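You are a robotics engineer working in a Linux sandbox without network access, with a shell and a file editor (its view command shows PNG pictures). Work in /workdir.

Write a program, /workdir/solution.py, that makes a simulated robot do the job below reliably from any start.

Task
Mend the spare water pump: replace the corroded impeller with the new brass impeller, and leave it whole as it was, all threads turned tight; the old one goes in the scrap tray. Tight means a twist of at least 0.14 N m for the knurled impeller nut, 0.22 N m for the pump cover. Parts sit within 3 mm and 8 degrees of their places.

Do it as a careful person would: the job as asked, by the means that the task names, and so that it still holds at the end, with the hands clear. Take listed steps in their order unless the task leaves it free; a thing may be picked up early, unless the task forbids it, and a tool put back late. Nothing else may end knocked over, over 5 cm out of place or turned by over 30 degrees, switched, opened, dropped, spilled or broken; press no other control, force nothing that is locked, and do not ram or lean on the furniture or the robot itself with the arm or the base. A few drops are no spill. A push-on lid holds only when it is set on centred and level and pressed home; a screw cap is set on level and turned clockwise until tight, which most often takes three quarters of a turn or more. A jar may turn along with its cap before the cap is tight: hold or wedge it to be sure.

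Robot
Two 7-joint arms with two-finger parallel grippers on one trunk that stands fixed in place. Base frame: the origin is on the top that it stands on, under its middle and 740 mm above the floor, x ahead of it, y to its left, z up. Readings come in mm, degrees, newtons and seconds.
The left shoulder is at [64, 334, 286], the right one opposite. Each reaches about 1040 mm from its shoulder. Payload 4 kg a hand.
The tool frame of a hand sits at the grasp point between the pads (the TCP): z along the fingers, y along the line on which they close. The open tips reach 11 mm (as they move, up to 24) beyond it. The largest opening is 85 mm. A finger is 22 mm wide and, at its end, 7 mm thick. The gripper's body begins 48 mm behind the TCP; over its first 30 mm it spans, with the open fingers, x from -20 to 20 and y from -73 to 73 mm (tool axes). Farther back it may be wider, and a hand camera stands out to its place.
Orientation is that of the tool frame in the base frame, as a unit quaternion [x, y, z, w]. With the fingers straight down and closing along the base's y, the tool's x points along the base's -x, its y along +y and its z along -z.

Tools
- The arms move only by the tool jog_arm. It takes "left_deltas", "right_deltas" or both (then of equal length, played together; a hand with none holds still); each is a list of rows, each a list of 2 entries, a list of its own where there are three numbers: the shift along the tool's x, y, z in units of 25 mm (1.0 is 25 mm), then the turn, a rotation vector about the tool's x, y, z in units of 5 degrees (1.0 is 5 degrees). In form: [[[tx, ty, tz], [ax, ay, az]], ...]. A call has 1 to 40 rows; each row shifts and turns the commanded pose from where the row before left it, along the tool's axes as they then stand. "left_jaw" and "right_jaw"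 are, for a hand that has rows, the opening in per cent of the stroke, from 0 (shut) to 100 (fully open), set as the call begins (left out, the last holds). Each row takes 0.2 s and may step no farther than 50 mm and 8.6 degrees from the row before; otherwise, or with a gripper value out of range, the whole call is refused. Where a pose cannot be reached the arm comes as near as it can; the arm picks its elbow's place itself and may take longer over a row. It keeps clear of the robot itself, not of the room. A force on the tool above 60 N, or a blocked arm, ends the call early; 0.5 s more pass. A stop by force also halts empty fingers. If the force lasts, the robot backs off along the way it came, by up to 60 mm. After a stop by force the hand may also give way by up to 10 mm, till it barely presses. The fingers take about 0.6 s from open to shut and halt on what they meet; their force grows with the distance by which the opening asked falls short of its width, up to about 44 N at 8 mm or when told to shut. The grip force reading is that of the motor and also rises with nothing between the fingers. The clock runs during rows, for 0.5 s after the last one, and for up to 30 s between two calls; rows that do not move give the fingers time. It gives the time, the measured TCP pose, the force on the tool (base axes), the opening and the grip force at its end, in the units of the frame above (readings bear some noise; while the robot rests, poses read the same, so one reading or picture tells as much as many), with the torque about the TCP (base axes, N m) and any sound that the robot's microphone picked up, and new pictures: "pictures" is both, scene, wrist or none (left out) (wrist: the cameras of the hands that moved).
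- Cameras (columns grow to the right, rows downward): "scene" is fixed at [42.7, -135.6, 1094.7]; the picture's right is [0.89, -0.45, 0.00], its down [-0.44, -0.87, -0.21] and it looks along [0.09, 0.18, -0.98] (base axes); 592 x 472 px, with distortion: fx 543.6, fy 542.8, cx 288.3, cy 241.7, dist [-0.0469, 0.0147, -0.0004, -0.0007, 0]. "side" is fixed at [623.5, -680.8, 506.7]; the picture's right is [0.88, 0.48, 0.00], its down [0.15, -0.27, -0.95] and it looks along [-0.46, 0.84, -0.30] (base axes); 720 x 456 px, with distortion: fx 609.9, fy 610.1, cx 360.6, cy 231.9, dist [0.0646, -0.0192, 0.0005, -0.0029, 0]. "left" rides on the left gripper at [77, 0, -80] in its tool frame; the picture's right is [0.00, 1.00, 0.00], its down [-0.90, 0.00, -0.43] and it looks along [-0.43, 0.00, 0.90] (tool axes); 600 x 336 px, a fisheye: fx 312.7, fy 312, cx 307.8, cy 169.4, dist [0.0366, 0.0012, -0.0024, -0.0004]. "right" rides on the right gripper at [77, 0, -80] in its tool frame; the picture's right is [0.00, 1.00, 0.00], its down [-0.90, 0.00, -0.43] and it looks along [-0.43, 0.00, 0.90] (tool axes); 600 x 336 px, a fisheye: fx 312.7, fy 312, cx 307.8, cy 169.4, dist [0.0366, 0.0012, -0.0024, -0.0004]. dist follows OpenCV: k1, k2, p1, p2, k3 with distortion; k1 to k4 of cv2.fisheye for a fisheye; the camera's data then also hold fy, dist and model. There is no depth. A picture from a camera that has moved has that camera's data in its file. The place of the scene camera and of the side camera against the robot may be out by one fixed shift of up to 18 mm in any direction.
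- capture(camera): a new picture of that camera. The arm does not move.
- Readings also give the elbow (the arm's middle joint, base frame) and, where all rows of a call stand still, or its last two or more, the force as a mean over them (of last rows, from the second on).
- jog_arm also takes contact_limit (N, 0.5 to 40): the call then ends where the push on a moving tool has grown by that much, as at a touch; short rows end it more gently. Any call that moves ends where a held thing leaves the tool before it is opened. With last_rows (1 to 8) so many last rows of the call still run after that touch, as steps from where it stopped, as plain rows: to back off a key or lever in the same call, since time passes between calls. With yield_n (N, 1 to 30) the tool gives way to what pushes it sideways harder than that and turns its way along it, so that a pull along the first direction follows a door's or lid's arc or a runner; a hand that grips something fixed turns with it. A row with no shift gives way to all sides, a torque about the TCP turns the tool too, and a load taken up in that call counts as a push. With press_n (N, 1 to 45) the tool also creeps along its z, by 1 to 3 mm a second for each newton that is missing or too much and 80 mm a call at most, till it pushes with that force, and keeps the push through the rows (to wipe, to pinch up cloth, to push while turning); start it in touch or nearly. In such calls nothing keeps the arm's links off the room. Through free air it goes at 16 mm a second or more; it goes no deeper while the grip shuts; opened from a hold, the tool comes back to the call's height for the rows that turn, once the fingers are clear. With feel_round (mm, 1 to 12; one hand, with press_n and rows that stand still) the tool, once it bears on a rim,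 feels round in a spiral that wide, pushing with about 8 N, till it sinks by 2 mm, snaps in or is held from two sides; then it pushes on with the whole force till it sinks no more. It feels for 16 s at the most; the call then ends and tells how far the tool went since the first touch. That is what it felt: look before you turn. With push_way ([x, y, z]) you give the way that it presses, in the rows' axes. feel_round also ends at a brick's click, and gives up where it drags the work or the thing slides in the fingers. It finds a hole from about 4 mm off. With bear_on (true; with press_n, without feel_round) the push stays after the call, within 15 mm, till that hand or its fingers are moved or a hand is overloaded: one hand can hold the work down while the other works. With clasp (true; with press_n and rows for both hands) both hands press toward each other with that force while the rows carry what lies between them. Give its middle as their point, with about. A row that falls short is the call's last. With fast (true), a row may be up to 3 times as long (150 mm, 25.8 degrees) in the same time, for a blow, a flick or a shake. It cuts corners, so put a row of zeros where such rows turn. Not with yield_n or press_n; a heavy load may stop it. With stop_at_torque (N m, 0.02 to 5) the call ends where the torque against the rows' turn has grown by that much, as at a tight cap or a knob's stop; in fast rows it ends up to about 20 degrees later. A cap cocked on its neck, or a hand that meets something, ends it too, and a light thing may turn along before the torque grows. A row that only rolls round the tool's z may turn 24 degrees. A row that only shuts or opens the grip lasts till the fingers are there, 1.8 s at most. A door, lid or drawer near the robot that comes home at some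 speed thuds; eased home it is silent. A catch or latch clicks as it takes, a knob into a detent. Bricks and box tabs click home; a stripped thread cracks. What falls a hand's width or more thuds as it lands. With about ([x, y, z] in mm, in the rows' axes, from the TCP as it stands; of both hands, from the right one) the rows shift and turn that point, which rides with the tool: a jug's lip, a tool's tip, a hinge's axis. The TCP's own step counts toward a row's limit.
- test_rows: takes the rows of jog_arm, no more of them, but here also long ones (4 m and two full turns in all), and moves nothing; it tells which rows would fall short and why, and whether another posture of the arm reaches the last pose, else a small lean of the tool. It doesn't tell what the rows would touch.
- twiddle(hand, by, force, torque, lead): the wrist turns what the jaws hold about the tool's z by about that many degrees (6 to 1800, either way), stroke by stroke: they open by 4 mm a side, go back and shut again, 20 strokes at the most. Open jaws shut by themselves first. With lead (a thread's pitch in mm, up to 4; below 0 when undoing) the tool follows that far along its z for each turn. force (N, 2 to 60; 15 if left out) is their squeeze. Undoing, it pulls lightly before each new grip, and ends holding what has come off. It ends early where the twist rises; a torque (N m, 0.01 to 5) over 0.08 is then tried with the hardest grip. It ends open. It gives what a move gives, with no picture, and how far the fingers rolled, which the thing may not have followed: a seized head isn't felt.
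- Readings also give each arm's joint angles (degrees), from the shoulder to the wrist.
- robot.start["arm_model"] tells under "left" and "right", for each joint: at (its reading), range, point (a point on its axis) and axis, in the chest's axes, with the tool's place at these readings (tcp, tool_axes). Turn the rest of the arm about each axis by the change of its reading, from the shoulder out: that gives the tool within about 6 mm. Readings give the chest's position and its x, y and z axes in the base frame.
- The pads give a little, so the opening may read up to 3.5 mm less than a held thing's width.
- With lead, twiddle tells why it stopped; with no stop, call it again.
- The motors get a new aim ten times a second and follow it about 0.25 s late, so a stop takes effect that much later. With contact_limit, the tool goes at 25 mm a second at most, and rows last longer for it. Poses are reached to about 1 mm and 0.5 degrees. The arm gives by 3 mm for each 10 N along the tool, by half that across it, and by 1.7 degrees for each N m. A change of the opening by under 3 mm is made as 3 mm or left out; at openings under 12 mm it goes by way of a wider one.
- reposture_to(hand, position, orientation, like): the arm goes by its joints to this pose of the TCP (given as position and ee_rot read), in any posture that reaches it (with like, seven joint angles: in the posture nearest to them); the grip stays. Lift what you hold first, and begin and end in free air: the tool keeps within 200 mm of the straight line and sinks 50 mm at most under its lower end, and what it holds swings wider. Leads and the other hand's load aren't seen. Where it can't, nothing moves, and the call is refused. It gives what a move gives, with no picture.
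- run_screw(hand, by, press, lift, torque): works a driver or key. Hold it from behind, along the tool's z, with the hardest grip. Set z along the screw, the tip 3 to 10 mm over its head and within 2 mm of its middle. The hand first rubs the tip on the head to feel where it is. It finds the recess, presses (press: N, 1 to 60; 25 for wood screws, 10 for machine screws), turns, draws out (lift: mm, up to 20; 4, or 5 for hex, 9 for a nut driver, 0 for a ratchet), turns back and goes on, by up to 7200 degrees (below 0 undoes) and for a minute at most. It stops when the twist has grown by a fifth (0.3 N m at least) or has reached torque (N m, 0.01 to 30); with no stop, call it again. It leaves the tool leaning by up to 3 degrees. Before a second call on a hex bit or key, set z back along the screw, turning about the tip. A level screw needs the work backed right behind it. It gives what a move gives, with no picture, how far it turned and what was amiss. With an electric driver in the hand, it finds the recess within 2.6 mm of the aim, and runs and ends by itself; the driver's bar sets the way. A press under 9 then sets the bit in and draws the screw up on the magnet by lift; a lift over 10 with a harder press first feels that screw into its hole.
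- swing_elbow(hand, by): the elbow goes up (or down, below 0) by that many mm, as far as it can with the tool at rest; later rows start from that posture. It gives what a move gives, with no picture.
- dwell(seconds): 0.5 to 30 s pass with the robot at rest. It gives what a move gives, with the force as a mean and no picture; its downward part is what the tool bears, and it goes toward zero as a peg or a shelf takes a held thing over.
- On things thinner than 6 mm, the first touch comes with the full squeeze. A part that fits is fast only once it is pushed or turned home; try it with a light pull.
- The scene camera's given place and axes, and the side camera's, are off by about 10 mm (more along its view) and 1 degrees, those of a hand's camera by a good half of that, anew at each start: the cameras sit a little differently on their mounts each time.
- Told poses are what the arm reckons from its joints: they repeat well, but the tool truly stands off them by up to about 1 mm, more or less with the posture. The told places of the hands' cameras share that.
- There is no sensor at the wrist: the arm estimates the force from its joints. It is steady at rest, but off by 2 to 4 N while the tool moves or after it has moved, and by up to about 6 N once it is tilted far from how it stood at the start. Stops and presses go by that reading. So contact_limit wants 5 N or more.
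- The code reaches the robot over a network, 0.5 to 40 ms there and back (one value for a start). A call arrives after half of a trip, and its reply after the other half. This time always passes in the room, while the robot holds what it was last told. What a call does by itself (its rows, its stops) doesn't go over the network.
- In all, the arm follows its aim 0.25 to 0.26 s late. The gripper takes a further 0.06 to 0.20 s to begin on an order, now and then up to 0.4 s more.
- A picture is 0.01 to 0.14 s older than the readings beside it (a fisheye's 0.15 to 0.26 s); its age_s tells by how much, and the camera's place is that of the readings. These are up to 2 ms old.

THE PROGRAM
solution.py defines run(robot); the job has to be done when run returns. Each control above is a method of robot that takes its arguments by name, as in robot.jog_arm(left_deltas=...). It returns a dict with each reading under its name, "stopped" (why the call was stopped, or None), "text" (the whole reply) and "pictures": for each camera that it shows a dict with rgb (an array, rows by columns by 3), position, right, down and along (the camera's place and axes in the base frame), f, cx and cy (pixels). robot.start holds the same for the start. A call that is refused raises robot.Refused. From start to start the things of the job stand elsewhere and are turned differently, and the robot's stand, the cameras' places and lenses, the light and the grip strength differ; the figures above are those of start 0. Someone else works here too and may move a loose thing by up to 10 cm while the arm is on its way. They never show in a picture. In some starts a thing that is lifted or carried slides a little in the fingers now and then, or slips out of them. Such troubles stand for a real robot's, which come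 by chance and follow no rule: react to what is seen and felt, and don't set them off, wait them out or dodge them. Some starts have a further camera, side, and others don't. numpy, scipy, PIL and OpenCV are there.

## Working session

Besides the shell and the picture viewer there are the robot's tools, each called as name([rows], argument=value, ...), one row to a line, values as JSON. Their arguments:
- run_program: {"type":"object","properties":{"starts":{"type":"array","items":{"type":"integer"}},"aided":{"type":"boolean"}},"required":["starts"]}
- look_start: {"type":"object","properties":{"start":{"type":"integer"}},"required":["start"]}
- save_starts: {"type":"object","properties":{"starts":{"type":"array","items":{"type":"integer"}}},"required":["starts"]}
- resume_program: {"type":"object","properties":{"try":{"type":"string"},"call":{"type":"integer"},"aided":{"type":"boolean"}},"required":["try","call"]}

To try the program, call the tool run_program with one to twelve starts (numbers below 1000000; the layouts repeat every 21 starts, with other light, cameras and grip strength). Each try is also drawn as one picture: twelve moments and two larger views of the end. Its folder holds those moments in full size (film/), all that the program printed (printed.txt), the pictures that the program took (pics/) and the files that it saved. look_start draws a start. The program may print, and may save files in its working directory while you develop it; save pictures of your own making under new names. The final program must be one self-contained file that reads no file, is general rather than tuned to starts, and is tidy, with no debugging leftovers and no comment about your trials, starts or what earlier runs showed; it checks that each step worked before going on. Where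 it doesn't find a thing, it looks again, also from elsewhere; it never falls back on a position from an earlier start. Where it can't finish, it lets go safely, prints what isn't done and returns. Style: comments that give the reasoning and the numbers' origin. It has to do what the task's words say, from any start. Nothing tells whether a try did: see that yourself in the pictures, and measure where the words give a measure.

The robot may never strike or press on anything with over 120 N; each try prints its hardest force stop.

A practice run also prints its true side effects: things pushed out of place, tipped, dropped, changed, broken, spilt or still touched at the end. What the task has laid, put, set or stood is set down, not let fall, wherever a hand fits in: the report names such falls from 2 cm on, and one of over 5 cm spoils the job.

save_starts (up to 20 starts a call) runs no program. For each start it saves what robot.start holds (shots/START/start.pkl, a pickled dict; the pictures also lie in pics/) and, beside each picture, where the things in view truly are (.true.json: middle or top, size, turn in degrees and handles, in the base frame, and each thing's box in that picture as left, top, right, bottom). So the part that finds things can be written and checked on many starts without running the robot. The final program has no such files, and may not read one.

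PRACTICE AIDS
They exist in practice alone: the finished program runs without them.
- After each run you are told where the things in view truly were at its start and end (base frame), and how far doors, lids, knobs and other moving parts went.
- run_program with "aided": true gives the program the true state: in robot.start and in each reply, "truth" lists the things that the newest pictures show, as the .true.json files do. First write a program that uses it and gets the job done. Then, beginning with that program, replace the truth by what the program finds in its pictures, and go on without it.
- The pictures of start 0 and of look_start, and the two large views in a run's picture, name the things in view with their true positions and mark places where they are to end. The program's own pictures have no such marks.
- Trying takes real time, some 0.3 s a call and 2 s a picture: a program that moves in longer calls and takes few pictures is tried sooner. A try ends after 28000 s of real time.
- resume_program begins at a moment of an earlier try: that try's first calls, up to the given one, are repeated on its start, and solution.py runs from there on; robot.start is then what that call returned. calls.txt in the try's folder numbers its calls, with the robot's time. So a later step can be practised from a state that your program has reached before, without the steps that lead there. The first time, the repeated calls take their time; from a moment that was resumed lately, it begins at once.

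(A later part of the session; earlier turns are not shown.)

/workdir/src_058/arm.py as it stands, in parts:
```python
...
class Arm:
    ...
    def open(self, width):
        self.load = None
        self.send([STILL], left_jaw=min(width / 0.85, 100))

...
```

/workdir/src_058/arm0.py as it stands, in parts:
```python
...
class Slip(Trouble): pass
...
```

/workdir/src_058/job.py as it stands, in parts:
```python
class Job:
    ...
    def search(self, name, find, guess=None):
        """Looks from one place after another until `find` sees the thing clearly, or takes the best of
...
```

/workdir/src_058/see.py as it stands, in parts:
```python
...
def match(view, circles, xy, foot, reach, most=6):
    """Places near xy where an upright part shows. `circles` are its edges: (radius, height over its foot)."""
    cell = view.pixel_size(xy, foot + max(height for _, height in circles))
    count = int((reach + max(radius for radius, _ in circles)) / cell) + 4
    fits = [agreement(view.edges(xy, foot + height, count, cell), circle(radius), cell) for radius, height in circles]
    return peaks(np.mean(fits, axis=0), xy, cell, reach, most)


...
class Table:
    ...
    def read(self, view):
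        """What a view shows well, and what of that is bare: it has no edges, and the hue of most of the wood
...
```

```bash
cd /workdir && cat slips.py; cat x_fault.py; python3 slips.py 'runs/0[345]*' | cut -c1-200 | tail -60
```

```text
import sys,re,glob
for d in sorted(glob.glob('/workdir/runs/'+sys.argv[1])):
    try: L=open(d+'/log.txt').read().split('\n')
    except Exception: continue
    for i,l in enumerate(L):
        if 'slipped' in l and 'slipped' not in L[i-1]:
            print('==',d.split('/')[-1],l.strip()[:90])
            j=max(k for k in range(i) if "'left_jaw': 0}" in L[k])
            mv=[x for x in L[j:i] if x.startswith('    t=')]
            for x in ([mv[0]]+mv[1:][-3:]): print('  ',re.sub(r' +',' ',re.sub(r"d=\[.*?\]|F=\[.*?\]|Tz=\S+|lean=0|\(left hand\).*measured one",'',x))[:150])
            for x in L[i:i+40]:
                if 'SEE' in x: print('   TRUE',x[x.index(' true'):][:120]); break

# ---- experiment: drops at random places of the carries (dev only)
_R = []; _DROPS = []
_travel = Arm.travel
def _travel2(self, way, **o):
    if not _R: _R.append(np.random.default_rng(int(abs(sum(self.robot.start['left_joint angles'])) * 10) + __SEED__))
    rng = _R[0]
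    if self.load and not self.load.part.in_pump and len(_DROPS) < __MOST__:
        rows = self.rows(way, 24); job = _BOX[0]; place = self.aim.copy(); axes = self.aim_axes; rate = []
        for r in rows:
            step = axes @ np.array(r[0]) * 25; place = place + step; axes = axes @ Rotation.from_rotvec(np.radians(np.array(r[1]) * 5)).as_matrix()
            rate.append(np.linalg.norm(step) / __EVERY__ * (__HEAD__ if 4 < apart(place - step, job.axis) < 30 or 4 < apart(place, job.axis) < 40 and apart(step, (0, 0)) > 3 else 1))
        hits = np.flatnonzero(rng.random(len(rows)) < rate)
        if hits.size:
            k = max(hits[0] - 1, 0); hold = self.load
            if k: self.send(rows[:k])
            self.load = None; _DROPS.append(hold.part.name)
            self.send(rows[k:k + 3] + [STILL] * 3, left_jaw=(self.read['left_width'] + 4) / 0.85); self.load = hold
            self.take_measured()
            _NOTE.append(f"t={self.read['time_s']:.0f} DROP {hold.part.name[:8]} r{apart(self.place, job.axis):.0f} z{self.place[2]:.0f}")
            raise Slip(f'(dropped {hold.part.name})')
    return _travel(self, way, **o)
Arm.travel = _travel2
_BOX = []; _init = Job.__init__
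def _init2(self, r): _init(self, r); _BOX.append(self)
Job.__init__ = _init2
```

```bash
cd /workdir && cat > t54.py <<'EOF'
"""table of all drops (natural and deliberate) with where the part ended"""
import re,glob,sys,numpy as np
def arr(s): return np.array([float(x) for x in re.split(r'[ ,]+',s.strip())])
rows=[]
for f in sorted(glob.glob('runs/0[345]*_start*/log.txt')):
    run=f.split('/')[1]; st=int(run.split('start')[1]); B=st%21 in (2,3,4,6,9,16,18,20)
    if int(run[:3]) in (31,33,40,41,42,47,48,49,50,51,52,53,54,55,56): continue
    L=open(f).read().split('\n'); pr=open(f.replace('log.txt','printed.txt')).read()
    axis=np.array([20,-200] if B else [150,-130])
    for i,l in enumerate(L):
        m=re.search(r"Slip\('(?:the (.*) slipped|\(dropped (.*)\))",l)
        if not m or 'Slip(' in L[i-1]: continue
        name=m[1] or m[2]; nat=bool(m[1])
        mv=[x for x in L[:i] if x.startswith('    t=')]
        p=arr(re.search(r'p=\[(.*?)\]',mv[-1])[1])
        j=max(k for k,x in enumerate(mv) if "'left_jaw': 0}" in x)
        tg=float(re.search(r't=(\S+)',mv[j])[1]); t=float(re.search(r't=(\S+)',mv[-1])[1]); pg=arr(re.search(r'p=\[(.*?)\]',mv[j])[1])
        true=None; inp=''
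        for x in L[i:]:
            k=re.match(r'\s+PART .* (True|False) true (None|\(array\(\[(.*?)\]\), (\S+), (\S+)\))',x)
            if k:
                inp=k[1]
                if k[3]: true=(arr(k[3]),k[5].rstrip(')'))
                break
        print(run,'B' if B else 'A','nat' if nat else 'gym',name[:9].ljust(9),'from','pump ' if np.linalg.norm(pg[:2]-axis)<10 else 'table','dt %4.1f'%(t-tg),'r %3.0f z %3.0f'%(np.linalg.norm(p[:2]-axis),p[2]),p[:2].round(),'->',
              None if true is None else '%s tilt %s went %.0f'%(true[0],true[1],np.linalg.norm(true[0][:2]-p[:2])),'in' if inp=='True' else '','OK' if 'mended' in pr else 'bad')
EOF
python3 t54.py > /tmp/drops.txt; grep -c nat /tmp/drops.txt; grep nat /tmp/drops.txt
```

```text
38
030_start0 A nat brass imp from table dt  2.9 r 148 z 183 [260. -32.] -> None  bad
030_start0 A nat pump cove from table dt  3.5 r 167 z 240 [ -10. -178.] -> None  bad
030_start15 A nat impeller  from table dt  3.2 r 140 z 213 [ 272. -199.] -> None  bad
030_start4 B nat impeller  from table dt  6.1 r  65 z 241 [ -20. -149.] -> None  bad
030_start6 B nat pump cove from table dt  5.1 r  97 z 240 [ -76. -217.] -> None  bad
032_start12 A nat impeller  from table dt  1.5 r 141 z 176 [ 291. -129.] -> None  bad
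032_start15 A nat corroded  from pump  dt  3.7 r   0 z 222 [ 150. -130.] -> None  bad
032_start15 A nat corroded  from pump  dt  4.6 r 188 z 212 [133.  58.] -> None  bad
032_start17 A nat diffuser  from pump  dt  6.9 r 161 z  94 [ 170. -290.] -> None  bad
032_start17 A nat impeller  from table dt  1.3 r 144 z 187 [ 269. -211.] -> None  bad
032_start4 B nat pump cove from table dt  1.7 r 136 z 235 [-109. -158.] -> None  OK
032_start4 B nat pump cove from table dt  1.4 r 157 z 192 [-131. -157.] -> None  OK
032_start6 B nat impeller  from pump  dt  5.5 r 131 z 184 [ 70. -79.] -> None  bad
035_start101 A nat pump cove from table dt  1.8 r 162 z 158 [ -11. -148.] -> [  -3. -143.   29.] tilt 0 went 9  OK
035_start102 B nat brass imp from table dt  1.5 r 258 z 125 [ 246. -324.] -> [ 252. -332.   12.] tilt 0 went 10  OK
035_start108 B nat brass imp from table dt  1.1 r 167 z 110 [ 168. -279.] -> [ 170. -279.   12.] tilt 0 went 2  bad
035_start111 B nat brass imp from table dt  1.3 r 157 z 120 [-120. -271.] -> [-120. -271.   12.] tilt 0 went 1  bad
038_start201 A nat pump cove from pump  dt  9.3 r 104 z 236 [ 218. -208.] -> [ 193. -321.   29.] tilt 180 went 115  OK
038_start201 A nat pump cove from table dt  1.6 r 184 z  64 [263.  16.] -> [236.  50.  33.] tilt 126 went 44  OK
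038_start209 B nat pump cove from table dt  1.8 r 166 z 178 [-138. -150.] -> [-148. -143.   29.] tilt 0 went 12  OK
039_start216 B nat corroded  from pump  dt  4.3 r 131 z 222 [ 150. -183.] -> [ 204. -157.   25.] tilt 23 went 60  bad
039_start218 A nat impeller  from pump  dt  5.9 r   1 z 200 [ 150. -129.] -> [ 150. -130.  165.] tilt 0 went 1 in bad
039_start218 A nat corroded  from table dt  1.6 r 130 z 114 [104.  -8.] -> [ 97. -26.  16.] tilt 129 went 19  bad
044_start257 A nat corroded  from pump  dt  4.7 r  91 z 222 [143. -39.] -> [  22. -120.   16.] tilt 129 went 146  bad
044_start257 A nat corroded  from table dt  1.4 r 153 z 114 [  -1. -155.] -> [  16. -129.   16.] tilt 129 went 31  bad
044_start261 B nat impeller  from table dt  1.3 r 211 z 116 [185. -68.] -> [174. -61.   7.] tilt 0 went 13  OK
057_start278 A nat pump cove from pump  dt  5.9 r   0 z 207 [ 150. -130.] -> [ 150. -130.  173.] tilt 0 went 0 in OK
057_start278 A nat impeller  from pump  dt 10.2 r 161 z 197 [ 300. -189.] -> [ 282. -179.    7.] tilt 0 went 21  OK
057_start278 A nat corroded  from pump  dt  5.2 r 142 z 222 [140.  12.] -> [133. -24.  12.] tilt 0 went 37  OK
057_start278 A nat impeller  from table dt  1.4 r 138 z 115 [ 279. -179.] -> [ 277. -180.    7.] tilt 0 went 2  OK
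057_start278 A nat pump cove from table dt  2.3 r 184 z 188 [ 257. -280.] -> [ 259. -287.   29.] tilt 0 went 7  OK
057_start280 A nat impeller  from pump  dt  9.5 r 124 z 173 [ 270. -160.] -> [ 268. -146.    7.] tilt 180 went 15  OK
057_start283 A nat impeller  from table dt  1.6 r 139 z 125 [ 289. -130.] -> [ 263. -135.    7.] tilt 0 went 27  OK
057_start287 A nat pump cove from table dt  1.6 r 192 z 147 [ 259. -288.] -> [ 268. -279.   29.] tilt 0 went 13  OK
057_start288 A nat diffuser  from pump  dt  3.4 r  88 z 222 [192. -52.] -> [ 575. -292. -715.] tilt 121 went 452  bad
058_start292 A nat impeller  from pump  dt  8.9 r 116 z 211 [ 260. -168.] -> None  bad
058_start293 B nat impeller  from pump  dt  5.4 r  49 z 212 [  68. -189.] -> [  43. -195.  146.] tilt 163 went 25  OK
058_start300 B nat pump cove from pump  dt  8.8 r 168 z 162 [-140. -150.] -> [-203. -269.   33.] tilt 126 went 134  bad
```

```bash
cd /workdir && grep gym /tmp/drops.txt; cat t50.py | head -40
```

```text
035_start100 B gym impeller  from pump  dt 11.7 r 142 z 124 [-70. -90.] -> [-70. -93.   7.] tilt 0 went 3  bad
035_start100 B gym pump cove from table dt  4.6 r  24 z 236 [  -3. -193.] -> [ 802. -267. -707.] tilt 126 went 809  bad
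035_start100 B gym pump cove from pump  dt  3.0 r   1 z 243 [  19. -199.] -> [ 802. -267. -707.] tilt 126 went 786  bad
035_start101 A gym brass imp from table dt  1.7 r 144 z 103 [290. -93.] -> [288. -93.  12.] tilt 0 went 2  OK
035_start101 A gym brass imp from table dt  4.0 r  72 z 222 [ 219. -111.] -> [270. -90.  12.] tilt 0 went 55  OK
035_start101 A gym impeller  from table dt  3.0 r 143 z 169 [ 280. -190.] -> [ 280. -190.    7.] tilt 0 went 0  OK
035_start102 B gym impeller  from pump  dt  9.1 r 132 z  61 [ 69. -78.] -> [ 70. -80.   7.] tilt 0 went 3  OK
035_start102 B gym impeller  from table dt  3.6 r 132 z 213 [ 70. -78.] -> [ 68. -76.   7.] tilt 0 went 3  OK
035_start103 A gym impeller  from pump  dt 10.9 r 142 z 104 [ 292. -130.] -> [ 291. -130.    7.] tilt 0 went 1  OK
035_start103 A gym brass imp from table dt  2.9 r 193 z 164 [280.  13.] -> [277.  12.  12.] tilt 0 went 3  OK
035_start103 A gym diffuser  from table dt  2.8 r 163 z 145 [ 183. -290.] -> [ 186. -288.   15.] tilt 0 went 3  OK
035_start104 B gym diffuser  from pump  dt  6.1 r 155 z 221 [-120. -268.] -> [ -90. -280.   15.] tilt 0 went 32  OK
035_start104 B gym impeller  from pump  dt  5.8 r  44 z 211 [  37. -159.] -> [  20. -200.  165.] tilt 0 went 44 in OK
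035_start105 A gym impeller  from pump  dt  9.8 r  45 z 212 [ 189. -152.] -> [ 150. -130.  165.] tilt 0 went 45 in bad
035_start105 A gym impeller  from table dt  3.6 r 115 z 212 [ 249. -189.] -> [ 278. -206.    7.] tilt 0 went 33  bad
035_start105 A gym diffuser  from table dt  4.9 r   0 z 222 [ 150. -130.] -> [ 260. -300.   15.] tilt 180 went 203  bad
035_start106 A gym diffuser  from table dt  2.5 r 163 z 125 [ 181. -290.] -> [ 180. -292.   15.] tilt 0 went 2  OK
035_start107 B gym corroded  from pump  dt  5.1 r  64 z 222 [  84. -194.] -> [  20. -200.  140.] tilt 0 went 64  bad
035_start107 B gym diffuser  from table dt  3.8 r 119 z 222 [ -80. -265.] -> [-117. -290.   15.] tilt 0 went 45  bad
035_start107 B gym pump cove from table dt  4.4 r  48 z 235 [ -27. -189.] -> [ 314.  539. -707.] tilt 126 went 804  bad
035_start108 B gym pump cove from pump  dt  9.5 r 167 z 214 [-138. -148.] -> [-139. -124.   29.] tilt 180 went 24  bad
035_start108 B gym diffuser  from pump  dt  4.1 r  44 z 222 [ -23. -210.] -> [  20. -200.  155.] tilt 0 went 44 in bad
035_start108 B gym brass imp from table dt  4.9 r 110 z 222 [ 126. -170.] -> [ 172. -159.   26.] tilt 27 went 48  bad
035_start109 B gym impeller  from pump  dt  8.4 r  84 z 212 [ -33. -135.] -> [-195.    9.    7.] tilt 180 went 217  bad
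035_start110 A gym diffuser  from pump  dt  6.3 r  69 z 222 [ 162. -198.] -> [ 149. -131.  155.] tilt 0 went 68  bad
035_start110 A gym diffuser  from table dt  5.0 r   0 z 222 [ 150. -130.] -> [ 146. -242.   15.] tilt 0 went 112 in bad
035_start111 B gym diffuser  from pump  dt  5.4 r 150 z 222 [107. -78.] -> [ -15. -100.   25.] tilt 121 went 124  bad
035_start111 B gym corroded  from pump  dt  5.1 r  72 z 222 [  91. -193.] -> [  37. -195.  162.] tilt 57 went 54  bad
035_start111 B gym impeller  from table dt  4.7 r   0 z 212 [  20. -200.] -> [ 91. -77.  10.] tilt 90 went 142  bad
039_start213 B gym brass imp from table dt  5.5 r  44 z 222 [  62. -188.] -> [ 120. -181.   12.] tilt 0 went 58  OK
039_start213 B gym brass imp from table dt  2.5 r 137 z 126 [ 156. -191.] -> [ 120. -181.   12.] tilt 0 went 38  OK
039_start213 B gym pump cove from table dt  4.1 r  96 z 236 [ -72. -172.] -> [ -81. -181.   30.] tilt 178 went 13  OK
039_start214 B gym corroded  from pump  dt  4.3 r  48 z 222 [  67. -194.] -> [  20. -200.  140.] tilt 0 went 48 in OK
039_start214 B gym brass imp from table dt  5.6 r   1 z 222 [  20. -200.] -> [299. -45.  16.] tilt 129 went 319  OK
039_start214 B gym brass imp from table dt  2.4 r 369 z 126 [361. -58.] -> [360. -55.  12.] tilt 0 went 3  OK
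039_start215 A gym pump cove from pump  dt 12.4 r 193 z 122 [ 261. -289.] -> [ 253. -279.   29.] tilt 0 went 12  bad
039_start215 A gym impeller  from pump  dt 10.5 r  46 z 212 [ 194. -143.] -> [ 150. -130.  165.] tilt 0 went 46 in bad
039_start215 A gym corroded  from pump  dt  5.6 r  70 z 222 [146. -60.] -> [ 146. -113.  152.] tilt 90 went 53 in bad
039_start216 B gym brass imp from table dt  4.5 r 107 z 222 [ 124. -177.] -> [ 135. -161.   25.] tilt 37 went 19  bad
039_start217 A gym diffuser  from pump  dt  6.8 r 163 z 183 [250.  -1.] -> [248.  50.  15.] tilt 180 went 51  OK
039_start217 A gym corroded  from pump  dt  7.9 r 190 z  90 [133.  59.] -> [135.  59.  16.] tilt 0 went 2  OK
039_start217 A gym brass imp from table dt  5.2 r  66 z 222 [175. -69.] -> [239.  95.  12.] tilt 0 went 176 in OK
039_start218 A gym corroded  from pump  dt  6.2 r 142 z 222 [140.  11.] -> [117. -39.  12.] tilt 180 went 55  bad
039_start219 B gym pump cove from pump  dt  8.0 r  92 z 235 [ -71. -183.] -> None  bad
039_start220 A gym corroded  from pump  dt  6.1 r 143 z 221 [136.  13.] -> [137. -29.  12.] tilt 180 went 42  bad
039_start220 A gym pump cove from table dt  2.8 r 194 z 173 [ 259. -290.] -> [ 283. -274.   29.] tilt 0 went 29  bad
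039_start220 A gym pump cove from table dt  5.2 r   1 z 236 [ 150. -130.] -> [ 146. -252. -711.] tilt 0 went 123  bad
039_start221 A gym diffuser  from table dt  5.0 r   0 z 221 [ 150. -130.] -> [ 753.  859. -715.] tilt 120 went 1158  bad
044_start253 A gym corroded  from pump  dt  4.4 r   0 z 222 [ 150. -130.] -> [ 150. -130.  140.] tilt 0 went 0 in OK
044_start253 A gym corroded  from pump  dt  6.2 r 142 z 221 [137.  11.] -> [156.  67.  20.] tilt 129 went 59  OK
044_start254 B gym pump cove from pump  dt  8.3 r 142 z 235 [-116. -158.] -> [ -75. -180.   30.] tilt 178 went 46  OK
044_start254 B gym pump cove from table dt 11.6 r 237 z 261 [128.  10.] -> [121. -49.  33.] tilt 126 went 60  OK
044_start255 B gym diffuser  from pump  dt  7.2 r 178 z 144 [-139. -280.] -> [-136. -290.   15.] tilt 0 went 10  OK
044_start255 B gym impeller  from pump  dt 14.3 r 213 z 167 [-191. -229.] -> [-199. -220.    7.] tilt 0 went 12  OK
044_start256 B gym pump cove from table dt  4.8 r   1 z 235 [  19. -200.] -> None  bad
044_start257 A gym brass imp from table dt  4.3 r  64 z 222 [ 208. -103.] -> [ 248. -121.   16.] tilt 129 went 44  bad
044_start259 A gym impeller  from table dt  3.7 r 116 z 213 [ 257. -175.] -> [ 266. -176.    7.] tilt 0 went 9  OK
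044_start260 A gym diffuser  from pump  dt  5.6 r 171 z 203 [271. -10.] -> [265.  -9.  15.] tilt 0 went 6  OK
044_start260 A gym diffuser  from table dt  2.5 r 168 z 125 [266.  -9.] -> [267.  -9.  15.] tilt 0 went 1  OK
044_start261 B gym impeller  from pump  dt  9.8 r 213 z 103 [188. -68.] -> [187. -68.   7.] tilt 0 went 1  OK
044_start261 B gym impeller  from table dt  3.3 r 213 z 191 [189. -70.] -> [188. -69.   7.] tilt 0 went 2  OK
044_start262 A gym impeller  from table dt  4.2 r  48 z 213 [ 193. -150.] -> [ 289. -194.   10.] tilt 90 went 105  bad
044_start262 A gym impeller  from table dt  4.4 r 163 z 125 [ 311. -101.] -> [ 293. -172.  108.] tilt 86 went 73  bad
044_start263 A gym diffuser  from pump  dt  6.5 r 171 z 125 [270.  -8.] -> [217. -23.  15.] tilt 0 went 55  bad
044_start263 A gym pump cove from table dt  5.3 r   0 z 235 [ 150. -130.] -> [ 343. -488. -707.] tilt 126 went 407  bad
import sys, glob, pickle, re
exec(''.join(open(f'src/{n}.py').read() for n in ('head','see','arm','job')))
ims=[]
for run in sys.argv[1:]:
    looks = sorted(glob.glob(f'runs/{run}/look*.pkl')); T=None
    last = pickle.load(open(looks[-1],'rb'))
    if len(last)<6 or last[5]['axis'] is None: continue
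    axis, tray = last[5]['axis'], last[5]['tray']
    T = Table(axis, [(0,0),(60,-330)])
    for f in looks[2:]:
        pic, mount, pose, truth, J, st = pickle.load(open(f,'rb'))
        T.add(View(pic, last[1], last[5]['shift']))
    things=[(axis,76,0,150),(tray,60,0,22)]
    sp = [tuple(int(v) for v in p) for p in islice(T.spots(things,47.5,axis),25)]
    print(run, axis.round(), len(looks), [p for p in sp if p[0]>100])
    im = np.dstack([T.bare*200]*3).astype(np.uint8)
    for p in sp: cv2.circle(im, tuple(int(v) for v in T.cell(p)[::-1]), 3, (0,0,255), -1)
    ims.append(im)
while len(ims)%4: ims.append(ims[0]*0)
cv2.imwrite('v/m.png', np.vstack([np.hstack(ims[i:i+4]) for i in range(0,len(ims),4)]))
```

```bash
cd /workdir && sed -n 1,135p runs/058_start292/log.txt | cut -c1-250 | grep -vE "LOOK" | sed -n 20,125p
```

```text
    t=43.5 n=1 {} p=[ 150.  -130.7  249.3] d=[-0.2 -0.  -0.7] yaw=45 lean=0 F=[-0.4, 0.4, -0.5] Tz=0.09 w=85.2 g=0.1  
    t=44.5 n=2 {} p=[ 149.7 -130.8  330.4] d=[-0.5 -0.1  0.4] yaw=45 lean=0 F=[-0.4, -0.8, 0.7] Tz=-0.16 w=85.2 g=0.1  
    t=45.2 n=1 {} p=[ 149.7 -130.8  329.7] d=[-0.5 -0.1 -0.3] yaw=45 lean=0 F=[0.3, -0.2, 0.1] Tz=-0.15 w=85.2 g=0.1  
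    t=47.3 n=6 {} p=[ 149.8 -130.4  330. ] d=[-0.4  0.3  0. ] yaw=-75 lean=0 F=[0.1, -0.7, 0.1] Tz=0.06 w=85.2 g=0.0  
    t=48.0 n=1 {} p=[ 149.9 -130.4  329.7] d=[-0.3  0.3 -0.3] yaw=-75 lean=0 F=[0.3, -0.6, 0.3] Tz=0.08 w=85.2 g=0.1  
    t=50.5 n=1 {} p=[ 149.9 -130.5  329.7] d=[-0.3 -0.  -0.3] yaw=-75 lean=0 F=[0.5, -0.4, -0.1] Tz=0.08 w=85.2 g=0.0  
    t=51.4 n=2 {} p=[ 149.9 -130.4  239.4] d=[-0.3  0.1 -0.6] yaw=-75 lean=0 F=[-0.4, 0.4, 0.5] Tz=-0.15 w=85.2 g=0.2  
    AXIS True [ 150.2 -130.5] [2.28, 0.1, -1.81, 0.24, -0.04, -0.06] (np.float64(-187.5), np.float64(37.5)) (array([ 150., -130.,  169.]), 90.0, 0)
    t=55.4 n=17 {} p=[ 275.2 -119.2  329.5] d=[ 0.1  0.4 -0.5] yaw=-188 lean=0 F=[-0.9, 0.0, 0.0] Tz=-0.13 w=85.2 g=0.0 J=[46, 30, -34, 68, 16, 87, 111] E=653.0 
    t=56.1 n=1 {} p=[ 275.5 -119.3  329.8] d=[ 0.4  0.3 -0.2] yaw=-188 lean=0 F=[-0.4, 0.1, 0.8] Tz=-0.14 w=85.2 g=0.0  
    t=60.0 n=17 {} p=[ 150.4 -130.6  240.1] d=[ 0.2 -0.1  0.1] yaw=-75 lean=0 F=[1.4, 0.9, 0.5] Tz=0.03 w=85.2 g=0.1 J=[70, 26, -13, 87, 6, 68, -9] E=665.1 
    t=64.0 n=17 {} p=[224.8   0.5 329.7] d=[-0.4  1.1 -0.3] yaw=38 lean=0 F=[0.0, -1.0, 0.2] Tz=0.05 w=85.2 g=0.0 J=[68, 8, 6, 93, -1, 78, -100] E=701.9 
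    t=64.7 n=1 {} p=[224.6   0.1 329.7] d=[-0.6  0.7 -0.3] yaw=38 lean=0 F=[-0.2, -0.8, 0.3] Tz=0.06 w=85.2 g=0.0  
    t=68.7 n=17 {} p=[ 149.8 -130.3  240. ] d=[-0.4  0.2  0. ] yaw=-75 lean=0 F=[0.2, -0.9, 0.8] Tz=-0.14 w=85.2 g=0.1 J=[71, 26, -12, 87, 6, 68, -9] E=665.9 
    t=72.6 n=17 {} p=[ 74.8  -0.1 329.7] d=[-0.4  0.5 -0.3] yaw=-188 lean=0 F=[0.3, -0.8, -0.2] Tz=-0.09 w=85.2 g=0.0 J=[56, 5, -34, 98, 3, 78, 97] E=706.2 
    t=73.3 n=1 {} p=[ 74.7  -0.3 329.8] d=[-0.5  0.3 -0.2] yaw=-188 lean=0 F=[0.3, -0.8, -0.2] Tz=-0.09 w=85.2 g=0.1  
    t=77.3 n=17 {} p=[ 150.3 -130.6  240.3] d=[ 0.1 -0.1  0.3] yaw=-75 lean=0 F=[-0.8, 0.8, 0.0] Tz=-0.17 w=85.2 g=0.1 J=[70, 26, -13, 86, 6, 68, -9] E=665.2 
    t=81.2 n=17 {} p=[   0.  -131.   329.4] d=[-0.2 -0.5 -0.6] yaw=38 lean=0 F=[0.7, -0.6, 0.3] Tz=0.0 w=85.2 g=0.0 J=[101, 21, 5, 76, -2, 83, -133] E=678.0 
    t=81.9 n=1 {} p=[   0.2 -130.8  329.9] d=[-0.  -0.3 -0.1] yaw=38 lean=0 F=[0.2, -0.8, 0.1] Tz=0.01 w=85.2 g=0.0  
    t=85.9 n=17 {} p=[ 150.3 -130.6  240.3] d=[ 0.1 -0.1  0.3] yaw=-75 lean=0 F=[-2.3, -0.3, 1.0] Tz=-0.12 w=85.2 g=0.1 J=[70, 26, -12, 86, 6, 68, -9] E=665.0 
    t=92.1 n=28 {} p=[  75.6 -260.8  329.4] d=[ 0.4 -0.4 -0.6] yaw=-278 lean=0 F=[0.3, 0.6, 0.0] Tz=-0.01 w=85.2 g=0.1 J=[74, 48, -51, 40, 36, 102, 174] E=569.1 
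    t=92.8 n=1 {} p=[  75.8 -260.6  329.6] d=[ 0.6 -0.2 -0.4] yaw=-278 lean=0 F=[0.5, 0.5, -0.1] Tz=-0.02 w=85.2 g=0.1  
    t=99.0 n=28 {} p=[ 149.5 -130.5  240.1] d=[-0.7 -0.   0.1] yaw=-75 lean=0 F=[-0.8, -0.3, 0.4] Tz=-0.06 w=85.2 g=0.1 J=[70, 26, -13, 87, 6, 68, -9] E=665.9 
    t=103.0 n=17 {} p=[ 195.8 -226.8  329.9] d=[-0.4  0.1 -0.1] yaw=38 lean=0 F=[1.0, 0.5, 1.6] Tz=-0.04 w=85.2 g=0.1 J=[80, 38, 10, 48, -6, 94, -110] E=616.9 
    t=103.7 n=1 {} p=[ 196.1 -226.8  329.6] d=[-0.1  0.1 -0.4] yaw=38 lean=0 F=[1.0, 0.2, 1.2] Tz=-0.03 w=85.2 g=0.0  
    t=107.7 n=17 {} p=[ 150.  -130.9  240. ] d=[-0.2 -0.4  0. ] yaw=-75 lean=0 F=[-1.8, 0.7, -0.1] Tz=0.08 w=85.2 g=0.1 J=[70, 26, -13, 86, 6, 68, -10] E=664.9 
> find_tray t=108
    t=110.4 n=6 {} p=[105.2  45.5 329.2] d=[-1.1  0.4 -0.8] yaw=-45 lean=0 F=[-1.0, 0.7, 1.3] Tz=0.01 w=85.2 g=0.0  
    t=111.2 n=1 {} p=[105.4  45.1 329.2] d=[-0.9  0.  -0.8] yaw=-45 lean=0 F=[-0.8, 0.7, 1.3] Tz=0.01 w=85.2 g=0.2  
    t=114.5 n=6 {} p=[ 150.  -130.6  240.3] d=[-0.2 -0.1  0.3] yaw=-75 lean=0 F=[-0.3, 0.3, 0.9] Tz=0.02 w=85.2 g=0.1  
    TRAY [134.1  56.7] [130.0, 60.0, 11.0]
> find_impeller t=114
    t=116.3 n=6 {} p=[253.4   1.1 330. ] d=[0.1 1.6 0. ] yaw=-45 lean=0 F=[0.3, 0.4, 0.3] Tz=0.0 w=85.2 g=0.0  
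    t=117.0 n=1 {} p=[252.9  -0.1 330.3] d=[-0.4  0.4  0.3] yaw=-45 lean=0 F=[-0.5, -0.7, 0.4] Tz=-0.05 w=85.2 g=0.0  
    t=119.1 n=6 {} p=[ 150.  -130.7  239.9] d=[-0.2 -0.2 -0.1] yaw=-75 lean=0 F=[-1.4, 0.8, 0.4] Tz=-0.08 w=85.2 g=0.0  
> put_aside:pump cover t=119
>> take_out:pump cover t=119
    t=120.0 n=1 {'left_jaw': 80.82352941176471} p=[ 150.  -130.7  239.9] d=[-0.2 -0.2 -0.1] yaw=-75 lean=0 F=[-1.5, 0.7, 0.9] Tz=-0.09 w=69.3 g=0.1  
    t=122.0 n=5 {} p=[ 150.3 -130.3  239.6] d=[ 0.1  0.2 -0.4] yaw=-188 lean=0 F=[-0.5, 0.8, 1.1] Tz=-0.11 w=69.3 g=0.0  
    t=122.7 n=1 {} p=[ 150.2 -130.7  239.9] d=[-0.  -0.2 -0.1] yaw=-188 lean=0 F=[0.2, 0.1, 1.6] Tz=-0.15 w=69.3 g=0.1  
    t=123.5 n=1 {} p=[ 149.8 -130.5  234.4] d=[-0.4 -0.   0.4] yaw=-188 lean=0 F=[-0.9, 0.1, 1.5] Tz=0.05 w=69.3 g=0.0  
    t=126.4 n=12 {'contact_limit': 7} p=[ 150.  -130.2  188.5] d=[-0.2  0.3 -0.5] yaw=-188 lean=0 F=[-1.8, 0.8, 0.9] Tz=-0.09 w=69.3 g=0.1 J=[38, 59, -88, 91, 59, 87, 59] E=505.2 
    t=128.0 n=1 {'left_jaw': 0} p=[ 150.1 -131.6  188.6] d=[-0.1 -1.1 -0.4] yaw=-188 lean=0 F=[-1.1, -1.5, -0.1] Tz=-0.13 w=55.5 g=42.2  
>>> unscrew:pump cover t=128
    t=131.4 n=10 {} p=[ 148.9 -129.4  188.3] d=[-1.3  1.1 -0.7] yaw=38 lean=0 F=[-0.6, 4.8, 0.4] Tz=-0.05 w=55.5 g=42.4 J=[119, 42, 70, 94, -41, 73, -80] E=594.1 
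    t=133.1 n=1 {'left_jaw': 80.82352941176471} p=[ 148.7 -129.6  188.4] d=[-1.5  0.9 -0.6] yaw=38 lean=0 F=[-1.1, -1.0, 0.3] Tz=-0.04 w=68.7 g=0.0  
    t=136.6 n=10 {} p=[ 150.5 -129.7  188.4] d=[ 0.3  0.8 -0.6] yaw=-188 lean=0 F=[0.5, 0.8, 0.4] Tz=0.09 w=68.7 g=0.0 J=[39, 52, -78, 91, 52, 80, 65] E=546.9 
    t=137.3 n=1 {} p=[ 146.6 -130.7  190. ] d=[-0.   0.5 -0.4] yaw=-188 lean=0 F=[-0.2, 0.8, 0.6] Tz=0.01 w=68.7 g=0.1  
    t=138.9 n=1 {'left_jaw': 0} p=[ 146.6 -131.2  190.2] d=[-0.  -0.  -0.2] yaw=-188 lean=0 F=[-0.3, 0.0, 0.6] Tz=0.0 w=55.5 g=43.2  
    t=142.4 n=10 {} p=[ 151.6 -127.3  189.8] d=[ 5.   3.9 -0.6] yaw=38 lean=0 F=[3.0, 12.3, 0.1] Tz=0.06 w=55.5 g=43.1 J=[119, 41, 68, 95, -40, 72, -81] E=599.0 
    t=143.9 n=5 {} p=[ 151.6 -127.4  189.9] d=[ 5.   3.8 -0.5] yaw=38 lean=0 F=[4.1, 10.9, -3.0] Tz=0.06 w=55.5 g=42.6  
    !! unscrew Blocked('the arm did not get where it was sent (out of reach)')
    !! take_out Blocked('the arm did not get where it was sent (out of reach)')
    !! put_aside Blocked('the arm did not get where it was sent (out of reach)')
> put_aside:pump cover t=144
>> take_out:pump cover t=144
    t=146.1 n=1 {'left_jaw': 80.82352941176471} p=[ 151.7 -127.4  190. ] d=[0.1 0.  0.1] yaw=39 lean=0 F=[0.7, -0.5, -0.1] Tz=0.12 w=69.3 g=0.2  
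    t=152.4 n=29 {} p=[ 141.6 -134.9  239.3] d=[-5.  -3.7 -0.7] yaw=-188 lean=0 F=[-0.3, 1.0, 1.5] Tz=-0.03 w=69.3 g=0.1 J=[87, 26, 11, 87, -5, 69, 113] E=665.0 
    t=153.9 n=5 {} p=[ 141.7 -135.   239.2] d=[-4.9 -3.8 -0.8] yaw=-188 lean=0 F=[-0.2, 1.0, 1.5] Tz=-0.03 w=69.3 g=0.1  
    !! take_out Blocked('the arm did not get where it was sent (out of reach)')
    !! put_aside Blocked('the arm did not get where it was sent (out of reach)')
> put_aside:pump cover t=154
>> take_out:pump cover t=154
    t=154.6 n=1 {'left_jaw': 80.82352941176471} p=[ 141.7 -135.   239.2] d=[0. 0. 0.] yaw=-188 lean=0 F=[-0.1, 0.8, 1.4] Tz=-0.03 w=69.3 g=0.0  
    t=155.3 n=1 {} p=[ 147.4 -130.9  240.2] d=[0.8 0.3 0.2] yaw=-188 lean=0 F=[-2.1, -0.1, 0.3] Tz=-0.13 w=69.3 g=0.2  
    t=156.0 n=1 {} p=[ 147.1 -131.1  240.4] d=[0.5 0.1 0.4] yaw=-188 lean=0 F=[-2.4, -0.2, 0.3] Tz=-0.12 w=69.3 g=0.0  
    t=156.8 n=1 {} p=[ 147.2 -130.9  233.7] d=[ 0.6  0.3 -0.3] yaw=-188 lean=0 F=[-1.7, 0.7, 0.7] Tz=0.01 w=69.3 g=0.0  
    t=159.7 n=12 {'contact_limit': 7} p=[ 146.3 -131.   188. ] d=[-0.3  0.2 -1. ] yaw=-188 lean=0 F=[0.2, 0.2, 0.6] Tz=0.08 w=69.3 g=0.0 J=[87, 28, 12, 93, -7, 60, 115] E=657.0 
    t=161.1 n=1 {'left_jaw': 0} p=[ 146.4 -129.7  189.2] d=[-0.2  1.5  0.2] yaw=-188 lean=0 F=[-1.4, 4.2, 3.2] Tz=0.03 w=55.5 g=42.4  
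>>> unscrew:pump cover t=161
    t=165.2 n=10 {} p=[ 151.5 -127.5  189.7] d=[4.9 3.7 0.7] yaw=38 lean=0 F=[6.4, 8.0, 4.2] Tz=-0.04 w=55.5 g=42.5 J=[118, 42, 68, 94, -40, 73, -80] E=596.9 
    t=166.7 n=5 {} p=[ 151.5 -127.5  189.7] d=[4.9 3.7 0.7] yaw=38 lean=0 F=[6.9, 7.3, 3.3] Tz=-0.03 w=55.5 g=42.5  
    !! unscrew Blocked('the arm did not get where it was sent (out of reach)')
    !! take_out Blocked('the arm did not get where it was sent (out of reach)')
    !! put_aside Blocked('the arm did not get where it was sent (out of reach)')
> put_aside:pump cover t=167
>> take_out:pump cover t=167
    t=168.2 n=1 {'left_jaw': 80.82352941176471} p=[ 151.6 -127.4  189.7] d=[0.1 0.1 0. ] yaw=38 lean=0 F=[0.2, -0.2, 0.4] Tz=0.03 w=68.7 g=0.1  
    t=174.6 n=29 {} p=[ 142.4 -134.9  238.7] d=[-4.2 -3.7 -1.3] yaw=-188 lean=0 F=[0.1, 0.7, 0.7] Tz=-0.25 w=68.7 g=0.0 J=[88, 26, 12, 87, -6, 68, 114] E=665.2 
    t=175.3 n=1 {} p=[ 142.3 -134.8  238.3] d=[-4.3 -3.6 -1.7] yaw=-188 lean=0 F=[0.2, 0.8, 0.7] Tz=-0.25 w=68.7 g=0.0  
    t=176.0 n=1 {} p=[ 145.5 -131.2  232.3] d=[-1.1 -0.  -1.7] yaw=-188 lean=0 F=[-0.7, -0.1, 0.9] Tz=-0.09 w=68.7 g=0.1  
    t=178.9 n=12 {'contact_limit': 7} p=[ 145.1 -131.7  186.6] d=[-1.5 -0.5 -2.4] yaw=-188 lean=0 F=[1.0, 0.8, 0.3] Tz=0.12 w=68.7 g=0.1 J=[87, 28, 12, 93, -7, 60, 115] E=654.9 
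    t=180.5 n=1 {'left_jaw': 0} p=[ 145.8 -129.6  187.8] d=[-0.8  1.6 -1.2] yaw=-188 lean=0 F=[0.8, 2.6, -0.3] Tz=-0.01 w=56.1 g=42.7  
>>> unscrew:pump cover t=180
    t=184.6 n=10 {} p=[ 151.4 -128.   188.8] d=[ 4.8  3.2 -0.2] yaw=38 lean=0 F=[8.1, 7.8, 3.1] Tz=-0.13 w=55.5 g=42.4 J=[118, 42, 69, 94, -41, 73, -80] E=592.9 
    t=186.0 n=1 {'left_jaw': 80.82352941176471} p=[ 151.4 -127.9  188.8] d=[ 4.8  3.3 -0.2] yaw=38 lean=0 F=[-0.3, -0.3, 0.0] Tz=-0.1 w=69.3 g=0.0  
    t=189.6 n=10 {} p=[ 146.1 -131.5  187.1] d=[-0.5 -0.3 -1.9] yaw=-188 lean=0 F=[-0.2, -0.5, 1.9] Tz=0.0 w=69.3 g=0.0 J=[40, 51, -76, 91, 50, 78, 67] E=556.1 
    t=190.3 n=1 {} p=[ 147.  -131.3  188.5] d=[-0.7 -0.7 -1.9] yaw=-188 lean=0 F=[-0.1, -0.8, 0.6] Tz=-0.03 w=69.3 g=0.1  
    t=191.9 n=1 {'left_jaw': 0} p=[ 146.3 -131.3  188.4] d=[-1.4 -0.7 -2. ] yaw=-188 lean=0 F=[-0.2, -1.3, 0.2] Tz=-0.03 w=54.9 g=42.4  
    t=195.4 n=10 {} p=[ 150.9 -128.6  188.8] d=[ 3.2  2.  -1.6] yaw=38 lean=0 F=[5.3, 7.0, -0.5] Tz=-0.04 w=54.3 g=41.3 J=[118, 41, 67, 94, -39, 72, -81] E=600.0 
    t=196.7 n=1 {'left_jaw': 80.82352941176471} p=[ 151.2 -128.8  188.6] d=[ 3.5  1.8 -1.8] yaw=38 lean=0 F=[-0.4, 0.5, -0.2] Tz=-0.02 w=69.3 g=0.1  
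    t=200.2 n=10 {} p=[ 146.6 -131.3  189.3] d=[-1.1 -0.7 -1.1] yaw=-188 lean=0 F=[0.1, -0.8, 0.4] Tz=0.01 w=69.3 g=0.1 J=[39, 53, -79, 91, 52, 80, 65] E=543.9 
    t=200.9 n=1 {} p=[ 146.5 -131.1  189.8] d=[-1.2 -0.3 -1.9] yaw=-188 lean=0 F=[-0.1, 0.3, 0.0] Tz=-0.05 w=69.3 g=0.1  
    t=202.5 n=1 {'left_jaw': 0} p=[ 146.8 -131.3  189.9] d=[-0.9 -0.5 -1.8] yaw=-188 lean=0 F=[-0.5, 0.3, -0.1] Tz=-0.02 w=56.1 g=43.0  
    t=206.0 n=10 {} p=[ 148.5 -130.4  191. ] d=[ 0.8  0.4 -0.8] yaw=38 lean=0 F=[0.7, 2.4, -0.3] Tz=-0.15 w=56.1 g=42.3 J=[118, 41, 68, 94, -40, 73, -80] E=597.9 
    t=207.5 n=5 {'contact_limit': 14} p=[ 146.5 -131.2  199.4] d=[-1.2 -0.4 -2.3] yaw=38 lean=0 F=[-0.8, 0.6, -2.8] Tz=-0.21 w=56.1 g=42.9  
    AXIS None [ 147.6 -130.9] [2.28, 0.1, -1.81, 0.24, -0.04, -0.06] (np.float64(-187.5), np.float64(37.5)) (array([ 145., -134.,  184.]), 6.0, 5)
    t=209.0 n=5 {'contact_limit': 14} p=[ 146.3 -131.3  221.2] d=[-1.4 -0.5 -1.8] yaw=38 lean=0 F=[-1.1, -0.2, -2.0] Tz=-0.16 w=56.1 g=42.8  
```

```bash
cd /workdir && cat > t55.py <<'EOF'
import re,glob,numpy as np
for f in sorted(glob.glob('runs/05[78]_start*/log.txt')+glob.glob('runs/04[45]_start*/log.txt')+glob.glob('runs/03[89]_start*/log.txt')):
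    run=f.split('/')[1]; st=int(run.split('start')[1]); B=st%21 in (2,3,4,6,9,16,18,20)
    axis=np.array([20,-200] if B else [150,-130]); T=open(f).read()
    A=[np.array([float(a),float(b)])-axis for a,b in re.findall(r'AXIS (?:True|None) \[\s*(\S+)\s+(\S+?)\s*\]',T)]
    y=re.search(r'AXIS True.*?\] \((?:np.float64\()?(\S+?)\)?, (?:np.float64\()?(\S+?)\)',T)
    E=[float(x) for x in re.findall(r' E=(\S+)',T)]
    print(run,'B' if B else 'A',y and (y[1],y[2]),' '.join('(%4.1f %4.1f)'%tuple(a) for a in A[:3]),'blocked',len(re.findall(r'put_aside Blocked|refit Blocked|scrap Blocked',T)),'feel',T.count('feel_round'),'Emin',E and min(E))
EOF
python3 t55.py
```

```text
038_start200 A ('-187.5', '37.5') (-0.4 -0.6) ( 0.4  0.2) ( 0.4  0.1) blocked 0 feel 0 Emin 494.9
038_start201 A ('-187.5', '37.5') ( 0.7 -0.1) (-0.5 -0.1) (-0.4 -0.1) blocked 0 feel 1 Emin 478.9
038_start202 A ('-187.5', '37.5') (-0.2  1.2) (-0.4 -0.3) (-0.2 -0.3) blocked 0 feel 2 Emin 451.6
038_start203 A ('-187.5', '37.5') (-0.6  0.1) ( 0.1  0.1) ( 0.1  0.2) blocked 0 feel 1 Emin 450.1
038_start204 A ('-187.5', '37.5') ( 1.0 -0.5) (-0.1  0.1) ( 0.0  0.0) blocked 0 feel 0 Emin 488.9
038_start205 B ('-15.0', '75.0') ( 0.8 -1.1) (-0.1  0.0) (-0.1 -0.1) blocked 2 feel 0 Emin 434.9
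038_start206 A ('-187.5', '37.5') (-1.6  0.4) (-0.2 -0.1) (-0.1 -0.2) blocked 0 feel 0 Emin 501.0
038_start207 B ('-15.0', '75.0') (-0.2  0.3) ( 0.0  0.0) ( 0.0 -0.1) blocked 0 feel 0 Emin 421.0
038_start208 A ('-187.5', '37.5') ( 0.4 -0.2) (-0.3 -0.1) (-0.2 -0.1) blocked 0 feel 0 Emin 448.8
038_start209 B ('-15.0', '75.0') ( 2.6 -0.6) ( 0.9 -0.3) ( 0.9 -0.3) blocked 1 feel 0 Emin 451.9
038_start210 A ('-187.5', '37.5') (-0.7  1.2) (-0.3  0.2) (-0.4  0.3) blocked 0 feel 0 Emin 507.9
038_start211 A ('-187.5', '37.5') (-1.0  1.6) (-0.6  0.3) (-0.4  0.3) blocked 0 feel 0 Emin 490.0
039_start212 B ('-15.0', '75.0') ( 0.1  0.8) ( 0.0  0.0) ( 0.0  0.1) blocked 0 feel 0 Emin 459.1
039_start213 B ('-15.0', '75.0') ( 0.1 -1.2) ( 0.3 -0.1) ( 0.3 -0.1) blocked 0 feel 0 Emin 397.1
039_start214 B ('-15.0', '75.0') (-0.7 -0.3) (-0.1  0.1) ( 0.0  0.1) blocked 1 feel 0 Emin 401.9
039_start215 A ('-187.5', '37.5') ( 0.6  1.3) ( 0.3  0.2) ( 0.2  0.2) blocked 0 feel 0 Emin 513.3
039_start216 B ('-15.0', '75.0') ( 0.6  2.0) ( 0.1  0.2) ( 0.0  0.2) blocked 0 feel 0 Emin 382.0
039_start217 A ('-187.5', '37.5') (-0.1 -0.7) ( 0.0  0.0) (-0.1  0.0) blocked 0 feel 0 Emin 454.3
039_start218 A ('-187.5', '37.5') ( 0.8  1.7) (-0.2  0.5) (-0.3  0.5) blocked 0 feel 0 Emin 475.1
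039_start219 B ('-15.0', '75.0') ( 0.4 -0.7) ( 0.2  0.0) blocked 0 feel 0 Emin 530.8
039_start220 A ('-187.5', '37.5') (-0.4 -0.2) (-0.2  0.3) (-0.3  0.2) blocked 0 feel 0 Emin 454.9
039_start221 A ('-187.5', '37.5') ( 0.6  1.7) (-0.2  0.2) (-0.1  0.2) blocked 0 feel 0 Emin 506.1
039_start222 A ('-187.5', '37.5') (-0.3  1.3) ( 0.0  0.1) (-0.1  0.0) blocked 0 feel 0 Emin 495.9
039_start223 A ('-187.5', '37.5') (-1.2  0.6) (-0.5  0.1) (-0.3  0.1) blocked 0 feel 0 Emin 507.3
044_start252 A ('-187.5', '37.5') (-0.2  1.1) (-0.2  0.2) (-0.1  0.1) blocked 0 feel 0 Emin 488.9
044_start253 A ('-187.5', '37.5') ( 0.5  1.9) ( 0.3  0.5) ( 0.2  0.5) blocked 0 feel 0 Emin 470.9
044_start254 B ('-15.0', '75.0') ( 1.2 -0.9) (-0.1  0.0) (-0.1  0.0) blocked 0 feel 0 Emin 434.1
044_start255 B ('-15.0', '75.0') (-0.6  0.4) ( 0.0  0.2) ( 0.0  0.2) blocked 0 feel 1 Emin 440.0
044_start256 B ('-15.0', '75.0') ( 1.4  1.9) (-0.1  0.4) ( 0.0  0.5) blocked 3 feel 0 Emin 380.1
044_start257 A ('-187.5', '37.5') (-0.1  1.0) (-0.6 -0.3) (-0.6 -0.4) blocked 0 feel 0 Emin 492.8
044_start258 B None  blocked 0 feel 0 Emin 692.1
044_start259 A ('-187.5', '37.5') (-0.3 -1.1) ( 0.1 -0.5) ( 0.1 -0.5) blocked 0 feel 1 Emin 437.1
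044_start260 A ('-187.5', '37.5') ( 0.4  1.2) (-0.1  0.0) ( 0.1  0.1) blocked 0 feel 0 Emin 494.0
044_start261 B ('-15.0', '75.0') (-1.1 -0.5) ( 0.0  0.0) (-0.1  0.0) blocked 0 feel 0 Emin 440.1
044_start262 A ('-187.5', '37.5') ( 0.6  0.1) ( 0.2  0.0) ( 0.2  0.0) blocked 1 feel 1 Emin 318.0
044_start263 A ('-187.5', '37.5') (-0.5  2.0) (-0.5  0.3) (-0.5  0.4) blocked 0 feel 0 Emin 436.1
045_start201 A ('-187.5', '37.5') ( 0.7  0.3) blocked 0 feel 0 Emin 601.0
045_start205 B ('-15.0', '75.0') ( 0.9 -1.2) blocked 0 feel 0 Emin 635.1
045_start206 A ('-187.5', '37.5') (-1.4  0.3) blocked 0 feel 0 Emin 669.0
045_start247 B ('-15.0', '75.0') ( 1.5  0.5) blocked 0 feel 0 Emin 648.1
045_start252 A ('-187.5', '37.5') (-0.6  0.9) blocked 0 feel 0 Emin 671.8
045_start258 B ('-15.0', '75.0') ( 0.8 -0.9) blocked 0 feel 0 Emin 643.0
045_start268 B ('-15.0', '75.0') ( 0.2 -1.3) blocked 0 feel 0 Emin 644.1
045_start270 B ('-15.0', '75.0') ( 0.3  0.4) blocked 0 feel 0 Emin 622.0
045_start272 B ('-15.0', '75.0') (-0.6 -1.2) blocked 0 feel 0 Emin 638.1
045_start275 B ('-15.0', '75.0') ( 0.4 -1.0) blocked 0 feel 0 Emin 631.9
045_start276 B ('-15.0', '75.0') (-0.1 -1.1) blocked 0 feel 0 Emin 628.0
045_start277 B ('-15.0', '75.0') ( 0.1 -0.7) blocked 0 feel 0 Emin 646.0
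057_start278 A ('-187.5', '37.5') (-0.7  1.0) (-0.3  0.2) (-0.2  0.1) blocked 0 feel 0 Emin 487.1
057_start279 B ('-15.0', '75.0') (-0.4  0.3) (-0.2 -0.1) (-0.2 -0.1) blocked 0 feel 0 Emin 482.1
057_start280 A ('-187.5', '37.5') (-0.4 -0.7) ( 0.0  0.0) ( 0.0 -0.1) blocked 1 feel 2 Emin 506.8
057_start281 A ('-187.5', '37.5') (-0.1  1.8) (-0.1 -0.2) (-0.1 -0.1) blocked 0 feel 0 Emin 489.0
057_start282 B ('-15.0', '75.0') ( 1.0  0.6) ( 0.0 -0.1) ( 0.0 -0.1) blocked 0 feel 0 Emin 442.0
057_start283 A ('-187.5', '37.5') ( 1.0  1.9) ( 0.1  0.3) ( 0.2  0.3) blocked 0 feel 1 Emin 451.9
057_start284 A ('-187.5', '37.5') ( 0.3 -0.3) ( 0.2  0.2) ( 0.1  0.2) blocked 0 feel 0 Emin 509.9
057_start285 A ('-187.5', '37.5') (-0.8  2.4) (-0.5  0.9) (-0.4  0.9) blocked 0 feel 0 Emin 502.1
057_start286 A ('-187.5', '37.5') ( 0.5  1.3) ( 0.3 -0.3) ( 0.3 -0.3) blocked 0 feel 0 Emin 489.1
057_start287 A ('-187.5', '37.5') ( 1.0  0.9) (-0.1  0.0) (-0.2  0.0) blocked 0 feel 0 Emin 465.1
057_start288 A ('-187.5', '37.5') ( 1.0 -0.4) ( 0.1 -0.1) blocked 2 feel 0 Emin 340.0
057_start289 B ('-15.0', '75.0') ( 1.7  1.3) ( 0.9  0.4) ( 0.8  0.5) blocked 0 feel 0 Emin 468.0
058_start290 A ('-187.5', '37.5') ( 0.4  0.1) (-0.4 -0.8) (-0.3 -0.8) blocked 0 feel 0 Emin 477.0
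058_start291 B ('-15.0', '75.0') ( 1.0 -0.7) (-0.2  0.0) (-0.2  0.0) blocked 0 feel 0 Emin 433.8
058_start292 A ('-187.5', '37.5') ( 0.2 -0.5) (-2.4 -0.9) (-2.9 -1.0) blocked 3 feel 0 Emin 437.9
058_start293 B ('-15.0', '75.0') (-0.4  0.1) ( 0.0  0.0) ( 0.1  0.0) blocked 0 feel 0 Emin 383.1
058_start294 A ('-187.5', '37.5') ( 1.3 -0.1) (-0.1  0.0) (-0.1  0.0) blocked 0 feel 0 Emin 481.8
058_start295 A ('-187.5', '37.5') ( 0.1 -0.6) (-0.1  0.0) ( 0.0  0.0) blocked 0 feel 2 Emin 447.8
058_start296 B ('-15.0', '75.0') ( 0.1 -0.4) ( 0.4  0.2) ( 0.4  0.2) blocked 0 feel 0 Emin 469.0
058_start297 B ('-15.0', '75.0') ( 1.0  0.6) ( 0.0  0.0) ( 0.0  0.0) blocked 0 feel 0 Emin 456.0
058_start298 B ('-15.0', '75.0') ( 1.3 -0.1) (-0.2  0.2) (-0.2  0.2) blocked 0 feel 0 Emin 483.1
058_start299 A ('-187.5', '37.5') ( 1.6  1.1) ( 0.0  0.0) ( 0.0  0.0) blocked 0 feel 0 Emin 497.8
058_start300 B ('-15.0', '75.0') (-0.3 -0.7) ( 0.1  0.0) blocked 0 feel 0 Emin 530.1
058_start301 A ('-187.5', '37.5') ( 0.8  0.1) (-0.1 -0.1) (-0.1 -0.1) blocked 0 feel 1 Emin 453.1
```

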